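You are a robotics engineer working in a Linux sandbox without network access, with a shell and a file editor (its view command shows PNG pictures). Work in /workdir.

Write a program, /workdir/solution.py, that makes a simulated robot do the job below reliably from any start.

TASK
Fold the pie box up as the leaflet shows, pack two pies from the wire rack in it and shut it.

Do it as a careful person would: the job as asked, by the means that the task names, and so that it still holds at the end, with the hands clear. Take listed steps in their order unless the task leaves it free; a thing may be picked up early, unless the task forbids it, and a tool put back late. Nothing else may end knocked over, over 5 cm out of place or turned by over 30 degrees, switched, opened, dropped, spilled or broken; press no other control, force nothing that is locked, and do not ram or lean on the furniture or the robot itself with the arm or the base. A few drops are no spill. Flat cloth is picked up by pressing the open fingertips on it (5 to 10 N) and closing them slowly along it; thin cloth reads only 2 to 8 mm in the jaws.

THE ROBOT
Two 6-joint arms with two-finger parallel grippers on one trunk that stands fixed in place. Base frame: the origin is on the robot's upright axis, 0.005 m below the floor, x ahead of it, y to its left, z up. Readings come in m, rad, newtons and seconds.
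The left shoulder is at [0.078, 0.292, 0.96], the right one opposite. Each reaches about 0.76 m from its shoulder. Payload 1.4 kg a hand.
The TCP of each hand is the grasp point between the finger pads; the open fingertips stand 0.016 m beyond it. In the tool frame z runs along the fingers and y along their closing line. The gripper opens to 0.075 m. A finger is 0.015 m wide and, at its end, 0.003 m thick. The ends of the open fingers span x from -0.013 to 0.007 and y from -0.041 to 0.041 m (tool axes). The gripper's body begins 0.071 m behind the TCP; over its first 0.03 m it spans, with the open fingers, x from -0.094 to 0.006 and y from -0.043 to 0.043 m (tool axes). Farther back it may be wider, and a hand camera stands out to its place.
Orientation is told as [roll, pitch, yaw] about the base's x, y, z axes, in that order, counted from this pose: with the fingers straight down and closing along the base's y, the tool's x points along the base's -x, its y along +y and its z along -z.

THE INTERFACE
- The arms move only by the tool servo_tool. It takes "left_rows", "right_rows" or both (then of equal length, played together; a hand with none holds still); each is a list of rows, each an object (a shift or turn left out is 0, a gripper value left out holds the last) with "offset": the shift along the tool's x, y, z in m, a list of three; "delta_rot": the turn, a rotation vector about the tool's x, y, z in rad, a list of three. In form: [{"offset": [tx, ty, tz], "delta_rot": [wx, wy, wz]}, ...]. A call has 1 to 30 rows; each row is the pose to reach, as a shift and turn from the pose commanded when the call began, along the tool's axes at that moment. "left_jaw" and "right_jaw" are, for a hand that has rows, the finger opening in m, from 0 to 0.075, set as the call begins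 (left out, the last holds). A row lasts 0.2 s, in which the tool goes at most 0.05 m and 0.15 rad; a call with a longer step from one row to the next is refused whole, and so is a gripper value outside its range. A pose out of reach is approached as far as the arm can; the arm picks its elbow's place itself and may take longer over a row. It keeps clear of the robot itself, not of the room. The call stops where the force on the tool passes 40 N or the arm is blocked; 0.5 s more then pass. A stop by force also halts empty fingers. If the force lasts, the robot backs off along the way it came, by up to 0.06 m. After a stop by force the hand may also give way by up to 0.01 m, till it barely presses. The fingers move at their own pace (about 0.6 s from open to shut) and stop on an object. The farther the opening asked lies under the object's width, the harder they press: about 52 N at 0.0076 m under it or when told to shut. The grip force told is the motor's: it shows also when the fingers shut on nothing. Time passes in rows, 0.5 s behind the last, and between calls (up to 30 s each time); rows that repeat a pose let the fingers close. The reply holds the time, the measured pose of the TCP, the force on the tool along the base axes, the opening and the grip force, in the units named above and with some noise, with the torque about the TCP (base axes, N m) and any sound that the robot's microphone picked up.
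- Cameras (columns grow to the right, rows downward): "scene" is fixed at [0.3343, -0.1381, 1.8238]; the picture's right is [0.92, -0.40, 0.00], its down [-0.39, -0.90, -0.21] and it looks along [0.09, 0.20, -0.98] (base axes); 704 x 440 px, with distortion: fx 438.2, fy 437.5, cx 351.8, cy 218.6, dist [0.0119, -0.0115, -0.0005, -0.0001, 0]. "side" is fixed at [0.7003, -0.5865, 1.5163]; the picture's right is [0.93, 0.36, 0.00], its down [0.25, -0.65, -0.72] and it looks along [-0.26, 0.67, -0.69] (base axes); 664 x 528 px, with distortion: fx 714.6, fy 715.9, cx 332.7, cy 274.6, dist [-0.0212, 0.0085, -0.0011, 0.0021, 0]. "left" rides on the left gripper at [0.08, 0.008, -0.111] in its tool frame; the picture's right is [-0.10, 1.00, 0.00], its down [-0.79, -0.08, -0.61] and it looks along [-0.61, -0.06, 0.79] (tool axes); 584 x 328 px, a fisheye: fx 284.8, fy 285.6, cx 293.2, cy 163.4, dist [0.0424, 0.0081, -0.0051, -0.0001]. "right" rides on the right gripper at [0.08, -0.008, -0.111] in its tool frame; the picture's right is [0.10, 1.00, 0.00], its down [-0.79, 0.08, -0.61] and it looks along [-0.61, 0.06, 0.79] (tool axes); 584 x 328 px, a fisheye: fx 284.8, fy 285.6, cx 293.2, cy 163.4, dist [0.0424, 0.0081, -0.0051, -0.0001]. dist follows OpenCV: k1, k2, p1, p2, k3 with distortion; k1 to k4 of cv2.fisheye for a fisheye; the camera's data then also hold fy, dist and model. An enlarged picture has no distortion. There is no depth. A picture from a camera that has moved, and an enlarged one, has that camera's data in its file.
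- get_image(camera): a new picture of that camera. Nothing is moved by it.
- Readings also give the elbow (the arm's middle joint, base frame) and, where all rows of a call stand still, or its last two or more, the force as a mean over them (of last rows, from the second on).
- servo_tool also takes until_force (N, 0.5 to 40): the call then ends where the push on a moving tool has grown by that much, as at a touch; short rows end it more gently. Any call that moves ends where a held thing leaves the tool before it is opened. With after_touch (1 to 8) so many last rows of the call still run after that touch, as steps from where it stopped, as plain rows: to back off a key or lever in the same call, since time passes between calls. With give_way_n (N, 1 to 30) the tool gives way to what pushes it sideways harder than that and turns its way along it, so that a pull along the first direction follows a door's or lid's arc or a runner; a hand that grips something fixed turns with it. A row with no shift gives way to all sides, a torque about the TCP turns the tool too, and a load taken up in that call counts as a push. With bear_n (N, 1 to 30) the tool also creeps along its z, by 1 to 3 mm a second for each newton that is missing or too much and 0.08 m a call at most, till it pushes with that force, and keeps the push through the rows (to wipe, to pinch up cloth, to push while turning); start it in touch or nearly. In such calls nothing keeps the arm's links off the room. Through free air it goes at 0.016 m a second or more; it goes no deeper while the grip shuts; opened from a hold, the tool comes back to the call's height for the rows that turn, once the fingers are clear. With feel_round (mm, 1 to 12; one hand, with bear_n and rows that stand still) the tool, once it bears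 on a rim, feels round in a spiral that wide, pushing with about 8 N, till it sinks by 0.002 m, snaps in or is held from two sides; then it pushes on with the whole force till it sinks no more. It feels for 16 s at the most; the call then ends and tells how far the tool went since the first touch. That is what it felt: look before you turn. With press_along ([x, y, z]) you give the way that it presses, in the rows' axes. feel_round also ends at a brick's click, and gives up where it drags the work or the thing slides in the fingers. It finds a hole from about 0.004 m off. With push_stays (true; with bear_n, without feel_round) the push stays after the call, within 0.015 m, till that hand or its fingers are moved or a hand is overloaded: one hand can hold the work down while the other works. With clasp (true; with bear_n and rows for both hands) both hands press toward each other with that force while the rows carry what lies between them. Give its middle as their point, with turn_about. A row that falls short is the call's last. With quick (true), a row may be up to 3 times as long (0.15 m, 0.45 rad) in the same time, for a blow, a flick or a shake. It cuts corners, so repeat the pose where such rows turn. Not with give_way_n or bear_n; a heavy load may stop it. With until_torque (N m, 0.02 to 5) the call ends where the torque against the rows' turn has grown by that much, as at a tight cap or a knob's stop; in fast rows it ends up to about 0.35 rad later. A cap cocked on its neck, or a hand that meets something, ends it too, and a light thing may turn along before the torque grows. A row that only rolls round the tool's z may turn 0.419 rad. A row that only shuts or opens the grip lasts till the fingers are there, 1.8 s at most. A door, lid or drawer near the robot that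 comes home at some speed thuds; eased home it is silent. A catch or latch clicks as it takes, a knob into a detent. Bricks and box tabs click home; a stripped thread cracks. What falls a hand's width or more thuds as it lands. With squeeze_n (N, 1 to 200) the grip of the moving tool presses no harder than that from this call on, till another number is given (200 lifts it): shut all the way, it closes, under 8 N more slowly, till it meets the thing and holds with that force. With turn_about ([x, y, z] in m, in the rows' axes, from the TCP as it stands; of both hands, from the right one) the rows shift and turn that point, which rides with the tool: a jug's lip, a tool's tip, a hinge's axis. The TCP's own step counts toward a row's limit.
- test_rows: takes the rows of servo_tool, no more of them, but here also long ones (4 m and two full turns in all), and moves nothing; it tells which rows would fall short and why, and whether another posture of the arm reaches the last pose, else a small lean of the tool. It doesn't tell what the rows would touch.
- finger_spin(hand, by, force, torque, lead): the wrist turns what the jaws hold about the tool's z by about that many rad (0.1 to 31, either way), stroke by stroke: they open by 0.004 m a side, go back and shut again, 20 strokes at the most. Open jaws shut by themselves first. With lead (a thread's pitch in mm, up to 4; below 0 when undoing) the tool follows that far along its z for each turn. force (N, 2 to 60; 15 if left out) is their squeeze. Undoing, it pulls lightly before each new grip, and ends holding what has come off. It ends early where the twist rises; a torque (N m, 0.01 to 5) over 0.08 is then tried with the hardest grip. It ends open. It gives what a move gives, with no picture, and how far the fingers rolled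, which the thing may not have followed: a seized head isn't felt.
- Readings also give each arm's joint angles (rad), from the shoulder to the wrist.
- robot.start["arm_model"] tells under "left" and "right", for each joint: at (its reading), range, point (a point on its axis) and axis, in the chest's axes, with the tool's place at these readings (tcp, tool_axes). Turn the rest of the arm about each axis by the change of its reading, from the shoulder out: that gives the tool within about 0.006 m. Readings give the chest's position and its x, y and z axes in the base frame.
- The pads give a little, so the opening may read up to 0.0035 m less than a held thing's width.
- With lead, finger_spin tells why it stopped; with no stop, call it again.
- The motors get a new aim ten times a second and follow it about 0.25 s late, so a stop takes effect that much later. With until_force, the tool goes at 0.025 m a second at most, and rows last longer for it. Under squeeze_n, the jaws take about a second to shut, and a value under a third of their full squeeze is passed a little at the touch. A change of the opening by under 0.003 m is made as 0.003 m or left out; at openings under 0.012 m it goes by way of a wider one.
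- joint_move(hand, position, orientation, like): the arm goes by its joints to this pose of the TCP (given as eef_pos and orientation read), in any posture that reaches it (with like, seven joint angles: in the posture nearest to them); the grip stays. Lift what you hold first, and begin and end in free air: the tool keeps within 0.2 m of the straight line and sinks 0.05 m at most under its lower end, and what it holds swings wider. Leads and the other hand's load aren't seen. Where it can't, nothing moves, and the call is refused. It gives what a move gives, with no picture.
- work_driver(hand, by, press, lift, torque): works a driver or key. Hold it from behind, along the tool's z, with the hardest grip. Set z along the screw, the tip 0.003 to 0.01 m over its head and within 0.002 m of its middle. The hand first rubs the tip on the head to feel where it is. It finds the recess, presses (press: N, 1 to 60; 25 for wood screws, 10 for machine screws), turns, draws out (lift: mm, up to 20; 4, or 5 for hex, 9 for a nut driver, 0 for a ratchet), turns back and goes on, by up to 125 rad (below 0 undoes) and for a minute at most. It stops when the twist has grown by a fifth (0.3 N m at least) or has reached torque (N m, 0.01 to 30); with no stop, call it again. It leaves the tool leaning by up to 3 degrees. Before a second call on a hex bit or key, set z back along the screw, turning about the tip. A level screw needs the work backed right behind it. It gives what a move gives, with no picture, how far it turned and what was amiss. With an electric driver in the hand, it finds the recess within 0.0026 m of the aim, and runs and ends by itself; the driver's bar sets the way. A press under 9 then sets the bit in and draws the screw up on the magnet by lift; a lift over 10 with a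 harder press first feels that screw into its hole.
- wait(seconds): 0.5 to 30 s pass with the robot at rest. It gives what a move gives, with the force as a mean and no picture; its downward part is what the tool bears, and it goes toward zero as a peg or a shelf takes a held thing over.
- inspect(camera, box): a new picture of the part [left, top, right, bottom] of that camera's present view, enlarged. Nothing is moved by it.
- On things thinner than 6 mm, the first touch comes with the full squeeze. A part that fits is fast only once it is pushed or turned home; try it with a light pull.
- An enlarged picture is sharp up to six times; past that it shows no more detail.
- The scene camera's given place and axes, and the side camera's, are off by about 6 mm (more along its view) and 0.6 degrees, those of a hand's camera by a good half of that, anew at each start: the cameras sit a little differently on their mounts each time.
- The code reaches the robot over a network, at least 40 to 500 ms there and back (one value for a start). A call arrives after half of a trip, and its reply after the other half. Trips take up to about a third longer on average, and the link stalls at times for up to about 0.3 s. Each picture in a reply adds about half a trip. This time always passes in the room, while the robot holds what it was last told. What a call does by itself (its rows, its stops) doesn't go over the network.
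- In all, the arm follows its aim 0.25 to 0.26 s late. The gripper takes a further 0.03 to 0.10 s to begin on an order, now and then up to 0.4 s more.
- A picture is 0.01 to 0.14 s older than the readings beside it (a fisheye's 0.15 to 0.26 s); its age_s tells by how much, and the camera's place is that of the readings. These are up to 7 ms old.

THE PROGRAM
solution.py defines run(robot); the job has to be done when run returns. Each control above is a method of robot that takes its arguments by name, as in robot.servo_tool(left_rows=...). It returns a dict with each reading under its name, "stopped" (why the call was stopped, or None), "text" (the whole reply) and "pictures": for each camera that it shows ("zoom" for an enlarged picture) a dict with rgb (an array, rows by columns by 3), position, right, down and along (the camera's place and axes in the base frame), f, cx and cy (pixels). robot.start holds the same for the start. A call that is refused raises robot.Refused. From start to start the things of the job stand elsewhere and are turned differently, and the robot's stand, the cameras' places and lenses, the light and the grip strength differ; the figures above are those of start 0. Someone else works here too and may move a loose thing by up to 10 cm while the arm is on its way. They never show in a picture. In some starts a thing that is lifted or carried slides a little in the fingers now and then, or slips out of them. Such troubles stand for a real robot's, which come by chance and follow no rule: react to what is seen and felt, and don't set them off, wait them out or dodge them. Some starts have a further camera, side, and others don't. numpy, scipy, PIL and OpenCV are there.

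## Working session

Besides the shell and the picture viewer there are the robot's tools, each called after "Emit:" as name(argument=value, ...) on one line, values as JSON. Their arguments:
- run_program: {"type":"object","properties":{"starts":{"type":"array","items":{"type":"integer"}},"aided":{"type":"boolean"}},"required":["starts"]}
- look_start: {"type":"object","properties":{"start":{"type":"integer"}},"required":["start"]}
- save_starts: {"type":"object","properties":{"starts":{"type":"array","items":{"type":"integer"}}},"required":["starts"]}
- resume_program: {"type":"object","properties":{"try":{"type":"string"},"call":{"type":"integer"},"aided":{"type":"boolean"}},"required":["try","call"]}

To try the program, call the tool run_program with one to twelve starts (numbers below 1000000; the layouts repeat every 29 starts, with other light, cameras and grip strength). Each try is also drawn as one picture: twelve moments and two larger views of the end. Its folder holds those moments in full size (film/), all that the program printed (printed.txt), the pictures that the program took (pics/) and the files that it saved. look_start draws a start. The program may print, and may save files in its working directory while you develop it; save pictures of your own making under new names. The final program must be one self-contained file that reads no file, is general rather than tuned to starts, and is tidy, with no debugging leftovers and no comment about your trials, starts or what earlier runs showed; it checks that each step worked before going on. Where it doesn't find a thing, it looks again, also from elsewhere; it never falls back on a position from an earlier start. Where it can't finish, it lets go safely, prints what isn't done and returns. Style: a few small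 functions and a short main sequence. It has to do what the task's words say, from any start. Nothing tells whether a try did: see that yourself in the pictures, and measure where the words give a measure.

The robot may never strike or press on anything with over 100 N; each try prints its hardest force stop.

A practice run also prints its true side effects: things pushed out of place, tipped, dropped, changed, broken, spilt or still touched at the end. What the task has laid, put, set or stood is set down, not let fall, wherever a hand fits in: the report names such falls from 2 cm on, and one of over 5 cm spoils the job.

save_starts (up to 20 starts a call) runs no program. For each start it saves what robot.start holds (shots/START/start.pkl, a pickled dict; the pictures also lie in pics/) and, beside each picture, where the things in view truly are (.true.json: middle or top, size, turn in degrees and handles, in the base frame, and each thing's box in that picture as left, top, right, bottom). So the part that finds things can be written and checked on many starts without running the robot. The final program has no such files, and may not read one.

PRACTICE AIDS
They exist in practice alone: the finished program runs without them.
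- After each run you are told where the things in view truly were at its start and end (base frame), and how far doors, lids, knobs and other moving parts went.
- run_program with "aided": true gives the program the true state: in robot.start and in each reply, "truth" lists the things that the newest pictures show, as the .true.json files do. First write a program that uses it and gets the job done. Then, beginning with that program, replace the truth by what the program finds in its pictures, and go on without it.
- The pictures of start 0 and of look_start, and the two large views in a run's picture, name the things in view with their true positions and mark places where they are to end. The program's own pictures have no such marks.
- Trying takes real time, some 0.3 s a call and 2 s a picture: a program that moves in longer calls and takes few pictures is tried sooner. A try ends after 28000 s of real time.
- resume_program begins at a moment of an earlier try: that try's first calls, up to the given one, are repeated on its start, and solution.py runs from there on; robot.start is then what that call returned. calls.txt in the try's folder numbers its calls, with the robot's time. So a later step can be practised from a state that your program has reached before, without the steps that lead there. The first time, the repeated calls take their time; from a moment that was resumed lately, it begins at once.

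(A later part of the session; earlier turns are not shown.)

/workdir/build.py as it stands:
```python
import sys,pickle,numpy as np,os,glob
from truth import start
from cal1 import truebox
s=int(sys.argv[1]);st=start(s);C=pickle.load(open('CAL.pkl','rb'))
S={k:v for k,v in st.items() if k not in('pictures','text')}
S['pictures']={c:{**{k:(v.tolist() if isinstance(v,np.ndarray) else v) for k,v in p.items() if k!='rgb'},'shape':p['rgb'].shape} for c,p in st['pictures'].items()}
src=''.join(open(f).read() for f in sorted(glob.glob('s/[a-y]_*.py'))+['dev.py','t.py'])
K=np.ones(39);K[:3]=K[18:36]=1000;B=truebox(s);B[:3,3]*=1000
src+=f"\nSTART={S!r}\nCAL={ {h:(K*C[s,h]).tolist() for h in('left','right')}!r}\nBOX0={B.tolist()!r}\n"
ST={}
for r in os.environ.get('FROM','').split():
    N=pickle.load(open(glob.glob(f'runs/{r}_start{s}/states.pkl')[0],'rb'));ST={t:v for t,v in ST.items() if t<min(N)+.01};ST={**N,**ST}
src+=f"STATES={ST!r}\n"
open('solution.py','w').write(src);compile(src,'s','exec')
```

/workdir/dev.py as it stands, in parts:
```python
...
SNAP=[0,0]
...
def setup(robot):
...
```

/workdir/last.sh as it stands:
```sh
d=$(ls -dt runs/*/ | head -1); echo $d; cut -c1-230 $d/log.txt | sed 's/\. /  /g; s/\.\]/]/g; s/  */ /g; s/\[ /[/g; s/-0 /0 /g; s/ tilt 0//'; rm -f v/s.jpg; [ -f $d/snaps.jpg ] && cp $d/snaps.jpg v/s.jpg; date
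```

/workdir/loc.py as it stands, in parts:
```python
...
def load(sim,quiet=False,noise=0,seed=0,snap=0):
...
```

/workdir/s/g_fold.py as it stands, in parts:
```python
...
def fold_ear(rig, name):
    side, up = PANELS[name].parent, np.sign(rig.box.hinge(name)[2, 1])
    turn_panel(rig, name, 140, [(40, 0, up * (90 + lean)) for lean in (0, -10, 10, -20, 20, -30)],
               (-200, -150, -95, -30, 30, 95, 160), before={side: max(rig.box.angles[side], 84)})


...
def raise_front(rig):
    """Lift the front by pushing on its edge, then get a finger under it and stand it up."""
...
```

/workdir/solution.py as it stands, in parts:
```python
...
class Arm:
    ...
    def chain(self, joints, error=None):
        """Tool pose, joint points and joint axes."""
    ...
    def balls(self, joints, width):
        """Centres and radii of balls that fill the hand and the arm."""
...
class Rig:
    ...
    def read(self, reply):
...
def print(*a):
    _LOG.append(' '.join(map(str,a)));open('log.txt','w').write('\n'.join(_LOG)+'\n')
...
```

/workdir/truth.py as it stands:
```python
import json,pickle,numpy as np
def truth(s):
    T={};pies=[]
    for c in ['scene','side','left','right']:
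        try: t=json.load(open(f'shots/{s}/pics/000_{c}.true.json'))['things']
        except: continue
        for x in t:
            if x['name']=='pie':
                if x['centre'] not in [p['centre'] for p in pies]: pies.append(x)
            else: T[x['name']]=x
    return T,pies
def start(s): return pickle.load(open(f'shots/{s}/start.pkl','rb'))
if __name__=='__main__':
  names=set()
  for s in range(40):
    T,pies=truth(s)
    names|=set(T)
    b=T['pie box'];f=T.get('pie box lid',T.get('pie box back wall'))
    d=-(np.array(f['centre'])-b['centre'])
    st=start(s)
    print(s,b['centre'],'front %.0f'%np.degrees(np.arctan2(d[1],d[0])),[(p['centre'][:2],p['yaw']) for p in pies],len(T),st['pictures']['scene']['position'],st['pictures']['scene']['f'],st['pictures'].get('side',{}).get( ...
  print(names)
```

```bash
cd /workdir && tail -3 runs/040_start1/calls.txt | cut -c1-200; head -3 runs/040_start1/calls.txt | cut -c1-200; cat loc.py; cat sim.py
```

```text
166 380.6 s servo_tool
167 381.0 s get_image
168 381.7 s get_image
1 1.2 s servo_tool
2 5.0 s servo_tool
3 5.4 s get_image
from sim import *
import time,traceback,glob
def load(sim,quiet=False,noise=0,seed=0,snap=0):
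    G={};exec(compile(''.join(open(f).read() for f in sorted(glob.glob('s/[a-y]_*.py'))),'sol','exec'),G);rng=np.random.default_rng(seed)
    G['note']=lambda *a:None;G['PLAY'][:]=0;G['ERROR_MEAN'][:]=0
    rig=G['Rig'](sim);told=sim.ang();cnt=[0];sim.log=[]
    for a in rig.arms.values(): a.error[:3]=rng.normal(size=3)*noise
    def rep(label='',*hs,plain=False,**k):
        o=label
        if not plain:
            d=inv(sim.B0)@sim.box();A=sim.ang();f=lambda v:' '.join('%d'%round(x) for x in v);ch={k:v for k,v in A.items() if abs(v-told[k])>1.9};told.update(ch)
            o+=' t%.0f [%s] %.0f/%.0f |'%(sim.d.time,f(d[:3,3]*1e3),heading(d[:3,0]),np.degrees(np.arccos(min(1,d[2,2]))))+' '.join('%s%.0f'%kv for kv in ch.items())+' CLICK'*(sim.click and 'IW' in ch)
            for h in hs: a=rig.arms[h];o+=' |e[%s] w%.0f'%(f(sim.B0[:3,:3].T@(place(a.now(),[0,0,16])-place(a.true(a.goal),[0,0,16]))),a.jaw)
            o+=' |'+' '.join('%s:%s %.0f'%(*k,norm(v)) for k,v in sim.contacts().items() if norm(v)>1.4 and not(k[0]=='table' and k[1] in PAN)).replace('left','l').replace('right','r')
        sim.log.append(o)
        if not quiet: print(o)
        if k.get('snap') and snap:
            cnt[0]+=1
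            if cnt[0]%snap==0: sim.snap(label)
    def look(rig,*a,**k):
        B=sim.box();rig.box=G['Box'](pose(rz(heading(B[:3,0])+rng.normal()*noise*.4),B[:3,3]*1000+rng.normal(size=3)*noise*[1,1,0]));A=sim.ang()
        rig.box.angles.update({n:A[k]+rng.normal()*noise*1.5*(A[k]>3) for n,k in SH.items()})
    G['look']=look;G['rep']=rep;look(rig)
    return G,rig
SH={'left side':'LS','right side':'RS','left front ear':'LF','right front ear':'RF','left back ear':'LB','right back ear':'RB','front wall':'FW','wall top':'WT','inner wall':'IW','back wall':'BW','lid':'LID','flap':'FL','left wing':'LW','right wing':'RW'}
"""Local stand-in for the robot, built from measured values (dev only)."""
import mujoco,numpy as np,cv2
from scipy.spatial import ConvexHull
from truth import start,truth
from cal1 import truebox
exec(''.join(open(f'src/{f}.py').read() for f in ['a_geo','b_arm','c_cam']))
def mir(P,sx,sy): return [(x*sx,y*sy) for x,y in P]
def band(a,b,w,w2=None): w2=w2 or w;return [(a,-w),(b,-w2),(b,w2),(a,w)]
EAR=[(65.7,84.5),(124.5,84.5),(124.5,120.5),(104.7,130.3),(65.7,130.3)]
WING=[(-240.8,77),(-225.3,119.8),(-173.8,119.8),(-145,102),(-135.9,94.5),(-129,85),(-127.2,77)]
PAN={'base':(None,0,0,band(-69,69,81.5)),'FW':('base',(69,0),0,band(69,120,82.7)),'WT':('FW',(120,0),0,band(120,126.5,79)),'IW':('WT',(126.5,0),0,band(126.5,173.8,79,76)),
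'BW':('base',(-69,0),180,band(-69,-120.2,81.5)),'LID':('BW',(-120.2,0),180,band(-120.2,-248,77)),'FL':('LID',(-248,0),180,band(-248,-291,72.3,60.4))}
for n,sy in(('L',-1),('R',1)):
    PAN[n+'S']=('base',(0,81.5*sy),90*sy,mir([(-66,81.5),(66,81.5),(66,132.3),(-66,132.3)],1,sy))
    PAN[n+'F']=(n+'S',(65.7,0),0,mir(EAR,1,sy));PAN[n+'B']=(n+'S',(-65.7,0),180,mir(EAR,-1,sy));PAN[n+'W']=('LID',(0,77*sy),90*sy,mir(WING,1,sy))
def S(a): return ' '.join('%.6g'%x for x in np.ravel(a))
def Q(R): return S(np.roll(Rotation.from_matrix(R).as_quat(),1))
class Refused(Exception): pass
class Sim:
    Refused=Refused
    def __init__(s,n=1,B=None,k=7.3,mu=1.0,mucard=.45,tau=5,ang={},rest={},pies=False,film=0,tipmu=.7):
        st=s.start=start(n);s.B0=B=truebox(n) if B is None else B;s.tau=tau;s.A={h:Arm(h,st) for h in HANDS};meshes=[];s.hull={}
        def mesh(nm,V,extra):
            meshes.append(f'<mesh name="{nm}" vertex="{S(V)}"/>');return f'<geom name="{nm}" type="mesh" mesh="{nm}" {extra}/>'
        def panel(nm):
            par,at,out,P=PAN[nm];P=np.array(P)*MM;x=f'<body name="{nm}"'
            if par:
                d=rz(out)[:2,0];u=(P-np.array(at)*MM)@d;w=np.ptp(P[u<1e-4]@[-d[1],d[0]])
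                x+=f'><joint name="{nm}" pos="{S([*np.array(at)*MM,0])}" axis="{S([d[1],-d[0],0])}" stiffness="{k*w}" damping="{k*w*.01}" frictionloss="{k*w*.017}" armature="2e-5"/>'
            else: x+=f' pos="{S(B[:3,3])}" quat="{Q(B[:3,:3])}"><joint name="box" type="free" armature="0.0002"/>'
            x+=mesh(nm,[[*p,z] for p in P for z in(-.0016,.0016)],f'density="300" friction="{mucard}" contype="1" conaffinity="15" rgba=".7 .65 .55 1"')
            return x+''.join(panel(c) for c in PAN if PAN[c][0]==nm)+'</body>'
        def arm(h):
            a=s.A[h];T,p,ax=a.chain(SQUARE);x='';col=f'contype="{2 if h=="left" else 4}" conaffinity="{13 if h=="left" else 11}"';ends=[*p,place(T,[-.044,0,-.125])]
            for i in range(6):
                x+=f'<body name="{h}{i}" gravcomp="1"><joint name="{h}{i}" pos="{S(p[i])}" axis="{S(ax[i])}" ref="{SQUARE[i]}" damping="{[5,5,5,.7,.7,.7][i]}" armature="{.032 if i<3 else .004}" frictionloss="{STIFFNESS[i]*(LAG_UP-LAG_DOWN)[i]/2}" solreffriction=".005 1" solimpfriction=".999 .9999 .001"/>'
                x+=f'<geom name="{h}{i}" type="capsule" fromto="{S([ends[i],ends[i+1]])}" size=".034" mass="{[.2,*LINK_MASS][i]}" {col} rgba=".85 .85 .9 1"/>'
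            x+=f'<body name="{h}" gravcomp="1" pos="{S(T[:3,3])}" quat="{Q(T[:3,:3])}"><geom name="{h}body" type="box" pos="-.044 0 -.088" size=".05 .043 .017" mass=".1" {col} rgba=".3 .3 .3 1"/><geom name="{h}palm" type="box" pos="-.044 0 -.065" size=".03 .043 .007" mass=".01" {col} rgba=".3 .3 .3 1"/><geom name="{h}cam" type="box" pos=".086 0 -.121" euler="0 -.66 0" size=".021 .021 .013" mass=".05" {col} rgba=".3 .3 .5 1"/><geom name="{h}stalk" type="box" pos=".03 0 -.125" size=".05 .01 .005" mass=".01" {col} rgba=".3 .3 .3 1"/>'
            for sg in(1,-1):
                sec=[(15,-5.5,3.2),(11,-7,3.8),(-12,-29,7.5),(-52,-70,20),(-60,-75,20)];V=[[[xx*MM,sg*y*MM,z*MM] for xx in(x0,6.5) for y in(0,t)] for z,x0,t in sec]
                x+=f'<body name="{h}f{sg}" gravcomp="1"><joint name="{h}f{sg}" type="slide" axis="0 {sg} 0" range="0 .04" solreflimit=".005 1" armature="1" damping="60"/>'
                for j,(W,m) in enumerate([(V[0]+V[1],tipmu),(V[1]+V[2],mu),(V[2]+V[3]+V[4],mu)]): x+=mesh(f'{h}f{sg}_{j}',W,f'mass=".01" friction="{m}" {col} rgba=".2 .2 .2 1"')
                x+='</body>'
            return x+'</body>'*7
        z=B[2,3]-.0016
        w=f'<geom name="table" type="plane" pos="0 0 {z}" size="2 2 .1" friction=".45" contype="8" conaffinity="0"/><geom name="torso" type="box" pos=".04 0 .855" size=".11 .25 .035" contype="8" conaffinity="0"/>'+panel('base')+arm('left')+arm('right')
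        if pies:
            for y in(-.031,.031): w+=f'<body pos="{S(place(B,[-.002,y,.0155]))}" quat="{Q(B[:3,:3])}"><freejoint/><geom name="pie{y}" type="box" size=".047 .025 .0135" mass=".08" friction=".6" contype="1" conaffinity="15" rgba=".9 .5 .2 1"/></body>'
        xml=f'''<mujoco><compiler angle="radian"/><option timestep=".0025" integrator="implicitfast" cone="elliptic" impratio="50"/><default><geom solref=".005 1" solimp=".99 .999 .001"/></default><asset>{''.join(meshes)}</asset><worldbody>{w}</worldbody>
<contact>{''.join(f'<exclude body1="{a}" body2="{b}"/>' for a,b in [('base','IW')])}</contact>
<equality>{''.join(f'<joint joint1="{h}f1" joint2="{h}f-1" solref=".005 1" solimp=".99 .999 .001"/>' for h in HANDS)}{''.join(f'<joint joint1="{j}" polycoef="1.5708 0 0 0 0" active="false" solref=".005 1" solimp=".99 .999 .001"/>' for j in('FW','WT','IW'))}</equality>
<actuator>{''.join(''.join(f'<position joint="{h}{i}" kp="{STIFFNESS[i]}"/>' for i in range(6))+f'<position joint="{h}f1" kp="19000" forcerange="-104 104"/>' for h in HANDS)}</actuator></mujoco>'''
        m=s.m=mujoco.MjModel.from_xml_string(xml);d=s.d=mujoco.MjData(m)
        s.names=[n for n in PAN if n!='base'];s.qi=np.array([m.joint(n).qposadr[0] for n in s.names])
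        for n,v in {**rest,**ang}.items(): d.joint(n).qpos=np.radians(v)
        for n,v in rest.items(): m.qpos_spring[m.joint(n).qposadr[0]]=np.radians(v)
        s.thmax=m.qpos_spring[s.qi]/.64+.244;s.ji=[m.joint(n).id for n in s.names];s.My=m.jnt_stiffness[s.ji]*.244
        s.qa={h:m.joint(h+'0').qposadr[0] for h in HANDS};s.ca={'left':0,'right':7};s.jaw={h:.075 for h in HANDS};s.sq={h:200 for h in HANDS}
        for h in HANDS: s.put(h,s.A[h].zero)
        s.n=0;s.frames=[];s.film=film;s.label='';s.peak={};s.click=False;mujoco.mj_forward(m,d)
    def put(s,h,q,w=.075):
        s.d.qpos[s.qa[h]:s.qa[h]+8]=[*q,w/2,w/2];s.d.ctrl[s.ca[h]:s.ca[h]+7]=[*q,w/2];s.A[h].order=q.copy();s.jaw[h]=w
    def q(s,h): return s.d.qpos[s.qa[h]:s.qa[h]+6].copy()
    def box(s): b=s.d.body('base');return pose(b.xmat.reshape(3,3),b.xpos)
    def ang(s): return dict(zip(s.names,np.degrees(s.d.qpos[s.qi])))
    def contacts(s):
        o={};f=np.zeros(6)
        for i,c in enumerate(s.d.contact):
            mujoco.mj_contactForce(s.m,s.d,i,f);k=(s.m.geom(c.geom1).name.split('_')[0],s.m.geom(c.geom2).name.split('_')[0]);o[k]=o.get(k,0)+c.frame.reshape(3,3).T@f[:3]
        return o
    def tick(s):
        m,d=s.m,s.d;dt=.025
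        for h in HANDS:
            i=s.ca[h]+6;e=s.jaw[h]/2-d.ctrl[i];v=.0625 if e>0 or s.sq[h]>60 else max(.0065,s.sq[h]*.0004)
            if e<0 and -d.actuator_force[i]/2>s.sq[h]: s.jaw[h]=2*d.ctrl[i];e=0
            d.ctrl[i]+=np.clip(e,-v*dt,v*dt)
        th=d.qpos[s.qi];s.thmax=np.maximum(s.thmax,th);el=.244+.4*(s.thmax-.244);r=np.clip(m.qpos_spring[s.qi],th-el,th+.2);m.qpos_spring[s.qi]=r+np.maximum((th-.244)*2/3-r,0)*dt/s.tau;m.jnt_stiffness[s.ji]=s.My/el
        a=s.ang()
        if not s.click and abs(a['FW']-90)<6 and a['FW']+a['WT']+a['IW']>264 and place(inv(s.box()),d.body('IW').xpos+d.body('IW').xmat.reshape(3,3)@[.1767,0,0])[0]>.0595: s.click=True;d.eq_active[2:]=1
        mujoco.mj_step(m,d,10)
        if round(d.time/dt)%4==0:
            for k,f in s.contacts().items(): s.peak[k]=max(s.peak.get(k,0),norm(f))
        if s.film and round(d.time/dt)%round(s.film/dt)==0: s.snap()
    def reply(s):
        r={'time':s.d.time,'stopped':None,'text':'time'}
        for h in HANDS: r.update({h+'_joint angles':np.insert(s.q(h),2,0).round(3),h+'_grip_width':2*s.d.qpos[s.qa[h]+6],h+'_grasp_force':max(0,-s.d.actuator_force[s.ca[h]+6]/2),h+'_contact_force':np.zeros(3)})
        return r
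    def wait(s,seconds):
        for _ in range(int(seconds*40)): s.tick()
        return s.reply()
    def servo_tool(s,**k):
        s.n+=1;tr={};s.wait(.2)
        for h,a in s.A.items():
            if h+'_rows' not in k: continue
            R=k[h+'_rows'];assert len(R)<=30
            T=a.chain(a.order)[0]@pose(turn([r.get('delta_rot',[0,0,0]) for r in R]),[r.get('offset',[0,0,0]) for r in R]);q=a.inverse(T);q=q+(q-a.inverse(a.chain(q)[0]))
            tr[h]=np.vstack([a.order,q]);a.order=q[-1];s.sq[h]=k.get('squeeze_n',s.sq[h])
            if h+'_jaw' in k: s.jaw[h]=k[h+'_jaw'] or -.008;s.d.ctrl[s.ca[h]+6]=s.d.qpos[s.qa[h]+6]
        for t in np.arange(1,len(R)*8+21)/8:
            for h in tr: s.d.ctrl[s.ca[h]:s.ca[h]+6]=[np.interp(t-.6,range(len(R)+1),c) for c in tr[h].T]
            s.tick()
        for h in tr:
            if len(R)==1 and h+'_jaw' in k:
                while abs(s.jaw[h]/2-s.d.ctrl[s.ca[h]+6])>1e-5: s.tick()
        return s.reply()
    def joint_move(s,hand,position,orientation,like):
        a=s.A[hand];q0=a.order;a.order=np.array(like)[JOINTS]
        for t in np.linspace(0,1,40): s.d.ctrl[s.ca[hand]:s.ca[hand]+6]=q0+(a.order-q0)*t;s.tick()
        return s.wait(.5)
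    def draw(s,az=0,el=0,at=(0,0,.05),sc=900,W=320,H=230,hide=()):
        V=inv(s.B0@pose(rz(az)@rx(-90-el),at));m,d=s.m,s.d;im=np.full((H,W,3),235,np.uint8);Z=np.full((H,W),9.);yy,xx=np.mgrid[:H,:W]
        for g in range(2,m.ngeom):
            if m.geom(g).name in hide: continue
            if g not in s.hull:
                t,sz=m.geom_type[g],m.geom_size[g]
                if t==7: i=m.geom_dataid[g];P=m.mesh_vert[m.mesh_vertadr[i]:][:m.mesh_vertnum[i]].astype(float)
                elif t==6: P=np.array([[a,b,c] for a in(-1,1) for b in(-1,1) for c in(-1,1)])*sz
                else: P=np.array([[sz[0]*np.cos(a),sz[0]*np.sin(a),c*(sz[1]+sz[0]*.6)] for a in np.arange(8)*np.pi/4 for c in(-1,1)])
                E=np.unique(ConvexHull(P).equations.round(4),axis=0);s.hull[g]=(P,[(e[:3],np.abs(P@e[:3]+e[3])<2e-4) for e in E])
            P,F=s.hull[g];T=V@pose(d.geom_xmat[g].reshape(3,3),d.geom_xpos[g]);P=place(T,P)
            for n,i in F:
                n=T[:3,:3]@n
                if n[2]>-.02: continue
                uv=cv2.convexHull((P[i,:2]*sc+[W/2,H/2]).round().astype(np.int32));mk=cv2.polylines(cv2.fillConvexPoly(np.zeros((H,W),np.uint8),uv,1),[uv],True,2);j=mk>0
                z=np.clip((n@P[i][0]-n[0]*(xx[j]-W/2)/sc-n[1]*(yy[j]-H/2)/sc)/n[2],P[i,2].min(),P[i,2].max());o=z<Z[j];y,x=yy[j][o],xx[j][o];Z[y,x]=z[o]
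                im[y,x]=np.clip(m.geom_rgba[g][2::-1]*255*(1.05-.35*n@[.4,.8,.4])*np.where(mk[y,x]==2,.6,1)[:,None],0,255)
        return im
    views=[dict(az=15,el=25)]
    def snap(s,label=''):
        im=np.vstack([s.draw(**v) for v in s.views]);cv2.putText(im,'%.0f %s'%(s.d.time,label),(3,12),0,.4,(0,0,200));s.frames.append(im)
    def save(s,n=4):
        if s.frames: L=s.frames+[0*s.frames[0]]*(-len(s.frames)%n);cv2.imwrite('v/s.jpg',np.vstack([np.hstack(L[i:i+n]) for i in range(0,len(L),n)]))
```

```bash
cd /workdir && ls runs/034_start1 runs/033_start1; grep -A4 "^CURL" runs/034_start1/solution.py runs/033_start1/solution.py; cut -c1-200 runs/034_start1/log.txt
```

```text
runs/033_start1:
calls.txt
film
film.png
log.txt
pics
printed.txt
snaps.jpg
solution.py
states.pkl

runs/034_start1:
calls.txt
film
film.png
log.txt
pics
printed.txt
snaps.jpg
solution.py
states.pkl
runs/034_start1/solution.py:CURL = [(118, 5, -45, 0), (98, 5, -45, 0), (88, 25, -45, 15), (74, 52, -45, 30), (55, 72, -45, 40), (33, 83, -45, 48),
runs/034_start1/solution.py-        (12, 86, -45, 48), (-8, 82, -45, 48), (-22, 73, -42, 48), (-30, 60, -33, 48), (-34, 49, -22, 44),
runs/034_start1/solution.py-        (-35, 40, -12, 44), (-35, 32, -5, 40), (-32, 25, 0, 36), (-27, 21, 0, 29), (-21, 18, 0, 23), (-14, 18, 0, 16),
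runs/034_start1/solution.py-        (-9, 18, 0, 10)]
runs/034_start1/solution.py-
--
runs/033_start1/solution.py:CURL = [(118, 5, -45, 0), (100, 5, -45, 0), (88, 16, -45, 15), (79, 30, -45, 30), (68, 43, -45, 35), (56, 55, -45, 40), (43, 65, -45, 45),
runs/033_start1/solution.py-        (29, 72, -45, 45), (11, 72, -45, 48), (-7, 66, -45, 48), (-23, 62, -40, 48), (-37, 58, -32, 45),
runs/033_start1/solution.py-        (-41, 49, -22, 45), (-42, 40, -12, 45), (-39, 32, -5, 41), (-34, 25, 0, 36), (-27, 20, 0, 29),
runs/033_start1/solution.py-        (-21, 17, 0, 23), (-14, 15, 0, 16), (-9, 14, 0, 10)]
runs/033_start1/solution.py-
resume 479.5 479.1
plan 0.71 [('r', 0.16, (0, -1)), ('l', 0.09, (-20, 0, 45, -18, 15))]
curl t494 [0 0 0] -0/0 |LS81 RS80 LB79 RB78 LF78 RF74 FW10 |e[1 0 0] w0 F[1 4 -2]
curl t495 [-1 0 0] -0/0 |FW15 |e[6 0 -6] w15 F[1 1 -4]
curl t497 [-1 0 0] -0/0 |FW30 WT7 IW6 |e[2 1 -1] w30 F[4 8 -4]
curl t498 [-1 0 0] -0/0 |FW43 |e[2 0 -1] w40 F[2 2 -4]
curl t500 [-1 0 0] -0/0 |LS78 RS76 LF81 RF80 FW60 |e[3 1 1] w47 F[2 1 -3]
curl t501 [-1 0 0] -0/0 |LF86 RF85 FW76 |e[-1 1 3] w48 F[3 -3 -1]
curl t503 [-1 0 0] -0/0 |LF91 RF92 FW91 |e[-2 1 4] w47 F[3 -10 3]
curl t504 [-1 0 0] -0/0 |LF110 RF106 FW94 WT10 |e[9 2 1] w47 F[4 -4 1]
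curl t506 [-1 0 0] -0/0 |LS69 RS73 LF136 RF147 FW102 WT18 IW10 |e[2 2 9] w47 F[7 -3 5]
curl t508 [-1 0 0] -0/0 |RS69 LF144 FW105 WT49 |e[-4 3 9] w44 F[8 -10 7]
curl t509 [-1 0 0] -0/0 |LS65 RS65 LF154 RF154 FW108 WT62 |e[-6 2 11] w44 F[6 -6 10]
curl t510 [-1 0 0] -0/0 |LS62 RS62 LF171 RF171 WT103 IW8 |e[-11 2 0] w40 F[2 -6 8]
curl t512 [-1 0 0] -0/0 |WT110 |e[-11 1 -1] w36 F[4 -7 8]
curl t513 [-1 0 0] -0/0 |WT120 |e[-10 1 4] w30 F[-8 5 8]
NOTE ['stopped in row 1 (right hand): the held thing left the tool; the commanded pose is now the measured one']
stop t514 [-1 0 1] 1/1 |LF159 RF159 FW76 WT154 IW4 |e[0 -2 2] w0 F[-3 -2 6] |e[-1 -1 0] w20 F[-4 10 1]
curl t516 [0 0 0] 1/0 |LF157 RF157 FW72 IW6 |e[14 4 6] w24 F[4 -9 10]
curl t518 [0 1 0] 1/0 |WT160 IW0 |e[5 2 6] w20 F[-5 9 11]
curl t519 [0 1 0] 1/0 | |e[3 2 6] w20 F[6 -5 14]
pinch t520 [0 1 0] 1/0 | |e[3 2 6] w20 F[4 -3 16]
look t530 [0 0 0] 0/0 |WT156 IW4
```

```bash
cd /workdir
cat > t.py <<'E'
look=true_look
def main(robot):
    rig=setup(robot);look(rig)
    SNAP[:]=[2,0,dict(half=200)]
    for name in('right back ear','left back ear','right front ear','left front ear'):
        fold_ear(rig,name);look(rig)
    raise_front(rig);look(rig)
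E
FROM="032 040" python3 build.py 1
```

```text
(no output)
```

Emit:
resume_program(try="040_start1", call=168, aided=true)

```text
start 1: the program ran to its end; ended at 441 s after 27 calls; force stops 0; side effects: none; picture: runs/041_start1/film.png
truly, at the start (base frame, m): pie box middle [0.352, 0.151, 0.725], turned 23.0 degrees; pie middle [0.383, -0.16, 0.751], turned -173.0 degrees; pie box inside top [0.351, 0.152, 0.726], turned 23.0 degrees; pie middle [0.471, -0.155, 0.751], turned -180.0 degrees; wire rack middle [0.427, -0.157, 0.73], turned 93.0 degrees; pie box inner wall middle [0.41, 0.01, 0.725], turned to -0.0 degrees (shut 90.0, open 0.0); pie box wall top middle [0.399, 0.036, 0.725], turned to -0.0 degrees (shut 90.0, open 0.0); pie box left front ear middle [0.289, 0.022, 0.725], turned to -0.0 degrees (shut 90.0, open 0.0); pie box back wall middle [0.315, 0.238, 0.725], turned to -0.0 degrees (shut 90.0, open 0.0); pie box left back ear middle [0.217, 0.197, 0.725], turned to 0.0 degrees (shut 90.0, open 0.0); pie box left side middle [0.253, 0.109, 0.725], turned to 0.0 degrees (shut 90.0, open 0.0); pie box front wall middle [0.388, 0.063, 0.725], turned to -0.0 degrees (shut 90.0, open 0.0); pie box lid middle [0.281, 0.321, 0.725], turned to 0.0 degrees (shut 90.0, open 0.0); pie box left lid wing middle [0.191, 0.287, 0.725], turned to 0.0 degrees (shut 90.0, open 0.0); pie box right back ear middle [0.415, 0.279, 0.725], turned to 0.0 degrees (shut 90.0, open 0.0); pie box right side middle [0.451, 0.192, 0.725], turned to -0.0 degrees (shut 90.0, open 0.0)
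truly, at the end (base frame, m): pie box middle [0.337, 0.138, 0.725], turned 19.0 degrees; pie middle [0.383, -0.16, 0.751], turned -173.0 degrees; pie box inside top [0.336, 0.14, 0.727], turned 19.0 degrees; pie middle [0.471, -0.155, 0.751], turned -180.0 degrees; pie box inner wall middle [0.386, -0.006, 0.725], turned to 0.1 degrees (shut 90.0, open 0.0); pie box wall top middle [0.377, 0.021, 0.725], turned to 0.1 degrees (shut 90.0, open 0.0); pie box left back ear middle [0.223, 0.198, 0.75], turned to -12.9 degrees (shut 90.0, open 0.0); pie box front wall middle [0.367, 0.049, 0.725], turned to -0.3 degrees (shut 90.0, open 0.0); pie box right front ear middle [0.45, 0.077, 0.75], turned to -9.1 degrees (shut 90.0, open 0.0); pie box left lid wing middle [0.186, 0.285, 0.725], turned to 0.1 degrees (shut 90.0, open 0.0); pie box left front ear middle [0.283, 0.02, 0.75], turned to -13.0 degrees (shut 90.0, open 0.0); pie box left side middle [0.259, 0.112, 0.751], turned to 87.4 degrees (shut 90.0, open 0.0); pie box back wall middle [0.306, 0.228, 0.725], turned to 0.1 degrees (shut 90.0, open 0.0); wire rack middle [0.427, -0.157, 0.73], turned 93.0 degrees; pie box lid middle [0.278, 0.313, 0.725], turned to 0.0 degrees (shut 90.0, open 0.0); pie box right back ear middle [0.366, 0.223, 0.752], turned to 80.0 degrees (shut 90.0, open 0.0)
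truly, parts that move: pie box inner wall turns from 90 (shut) to 0 (open) degrees: -0 at the start, -0 to 0.6 on the way, 0.1 at the end; pie box wall top turns from 90 (shut) to 0 (open) degrees: -0 at the start, -0.1 to 0.1 on the way, 0.1 at the end; pie box left front ear turns from 90 (shut) to 0 (open) degrees: -0 at the start, -32.1 to -0 on the way, -13 at the end; pie box back wall turns from 90 (shut) to 0 (open) degrees: -0 at the start, -0.6 to 0.1 on the way, 0.1 at the end; pie box left back ear turns from 90 (shut) to 0 (open) degrees: 0 at the start, -32 to 0 on the way, -12.9 at the end; pie box left side turns from 90 (shut) to 0 (open) degrees: 0 at the start, 0 to 147.8 on the way, 87.4 at the end; pie box front wall turns from 90 (shut) to 0 (open) degrees: -0 at the start, -0.6 to 0.4 on the way, -0.3 at the end; pie box lid turns from 90 (shut) to 0 (open) degrees: 0 at the start, 0 to 0.1 on the way, 0 at the end
```

```bash
cd /workdir && sh last.sh
```

```text
runs/041_start1/
resume 381.7 380.6
look t385 [0 0 0] 0/0 |LS88 RS87 LB-13 RB-9 LF-13 RF-9
plan 0.16 [('l', 0.0, ((40, 0, np.float64(-90.0)), 1, 0)), ('r', 0.07, (160, 0, -45, 18, 15))]
ready t400 [0 0 1] 0/0 | |e[-1 -1 0] w35 F[0 0 2]
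shut t404 [0 0 1] 0/0 |RB1 |e[-1 1 0] w2 F[-1 1 0]
turned t415 [0 0 0] 0/0 |RB140 |e[0 -1 0] w2 F[-2 -3 1]
look t429 [0 0 1] 0/0 |RB80
plan 0.97 [('l', 0.62, ((40, 0, np.float64(80.0)), 1, 25)), ('r', 0.07, (160, 0, -45, 18, 15))]
plan 66.43 [('r', 22.97, ((40, 0, np.float64(100.0)), 1, 25)), ('l', 0.05, (95, 0, 90, 0, 0))]
NOTE ["left hand out of reach, approached as far as the arm can: row 2 (row 2: the arm would meet the robot's body; short by 0.01 m and 0.0 rad)"]
EXC Trouble('a move fell short') [('run', 849), ('main', 857), ('fold_ear', 699), ('turn_panel', 679), ('hold_down', 586), ('approach', 512), ('travel', 507), ('play', 431)]
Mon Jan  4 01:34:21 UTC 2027
```

```bash
cd /workdir && tail -4 runs/041_start1/calls.txt; grep -n "plan" runs/032_start1/log.txt | cut -c1-200; cat > x.py <<'E'
import pickle,numpy as np
G={};exec(open('solution.py').read(),G)
class R0: start=G['START']
rig=G['Rig'](R0);a=rig.arms['left'];a.error=np.array(G['CAL']['left'])
S=pickle.load(open('runs/041_start1/states.pkl','rb'))
for t in sorted(S)[-3:]:
    for k in (0,1):
        q=np.array(S[t]['left'][k]);c,r=a.balls(q,54);i=np.argsort(c[:,0]-r)[:5];print(t,q.round(2),a.chain(q)[0][:3,3].round());print(np.c_[c[i],r[i]].round())
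    T=a.chain(q)[0];print(T.round(2))
E
python3 x.py
```

```text
192 429.9 s get_image
193 432.9 s servo_tool
194 439.9 s servo_tool
195 441.2 s servo_tool
2:plan 0.08 [('l', 0.08, (0, 1))]
5:plan 0.28 [('l', 0.28, (0, 1))]
8:plan 0.28 [('l', 0.28, (0, 1))]
11:plan 0.13 [('l', 0.13, (0, 1))]
14:plan 0.09 [('l', 0.09, (0, -1))]
17:plan 0.27 [('l', 0.27, (0, -1))]
20:plan 0.27 [('l', 0.27, (0, -1))]
23:plan 0.12 [('l', 0.12, (0, -1))]
26:plan 0.04 [('l', 0.0, (0, 1, 0)), ('r', 0.04, (160, 0, -45, 0, 0))]
31:plan 0.56 [('l', 0.48, (-10, 1, 25)), ('r', 0.07, (160, 0, 0, 18, 15))]
32:plan 49.49 [('r', 36.02, (10, 1, 45)), ('l', 0.04, (95, 0, 90, 0, 0))]
37:plan 4.16 [('l', 0.25, (-10, -1, 25)), ('r', 0.08, (160, 0, -90, 18, 0))]
42:plan 1.62 [('l', 0.59, (10, -1, 25)), ('r', 0.08, (160, 0, 45, 18, 30))]
43:plan 0.26 [('r', 0.2, (0, -1, 25)), ('l', 0.05, (-200, 0, -90, 0, 15))]
48:plan 1.65 [('r', 1.65, (20, -1))]
432.9 [-0.61  0.13  1.73  1.3   1.58 -0.01] [271. 452. 970.]
[[  98.  320. 1088.   42.]
 [ 112.  330. 1219.   42.]
 [ 174.  373. 1216.   42.]
 [ 206.  399. 1091.   30.]
 [ 225.  409. 1213.   42.]]
432.9 [-0.61  0.12  1.73  1.29  1.57  0.  ] [273. 449. 971.]
[[  97.  319. 1088.   42.]
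 [ 109.  328. 1219.   42.]
 [ 172.  371. 1216.   42.]
 [ 206.  397. 1091.   30.]
 [ 223.  406. 1214.   42.]]
[[ -0.82  -0.57  -0.   272.82]
 [ -0.57   0.82  -0.   449.07]
 [  0.     0.    -1.   971.  ]
 [  0.     0.     0.     1.  ]]
439.9 [ 0.08 -0.26  2.77  0.55  1.38  1.57] [216. 211. 825.]
[[  18.  304. 1211.   42.]
 [  53.  301. 1084.   42.]
 [  76.  299. 1163.   42.]
 [ 124.  294. 1123.   42.]
 [ 172.  290. 1083.   42.]]
439.9 [ 0.08 -0.2   2.79  0.49  1.38  1.57] [214. 214. 813.]
[[  33.  302. 1215.   42.]
 [  61.  300. 1086.   42.]
 [  87.  298. 1162.   42.]
 [ 132.  294. 1119.   42.]
 [ 178.  290. 1075.   42.]]
[[ -0.09  -0.99   0.05 214.39]
 [ -0.98   0.08  -0.19 213.77]
 [  0.18  -0.06  -0.98 813.1 ]
 [  0.     0.     0.     1.  ]]
441.2 [ 0.08 -0.19  2.8   0.48  1.38  1.57] [212. 212. 811.]
[[  36.  302. 1215.   42.]
 [  62.  300. 1086.   42.]
 [  89.  297. 1162.   42.]
 [ 134.  293. 1118.   42.]
 [ 178.  289. 1073.   42.]]
441.2 [ 0.08 -0.2   2.79  0.49  1.38  1.57] [214. 214. 813.]
[[  33.  302. 1215.   42.]
 [  61.  300. 1086.   42.]
 [  87.  298. 1162.   42.]
 [ 132.  294. 1119.   42.]
 [ 178.  290. 1075.   42.]]
[[ -0.09  -0.99   0.05 214.39]
 [ -0.98   0.08  -0.19 213.77]
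 [  0.18  -0.06  -0.98 813.1 ]
 [  0.     0.     0.     1.  ]]
```

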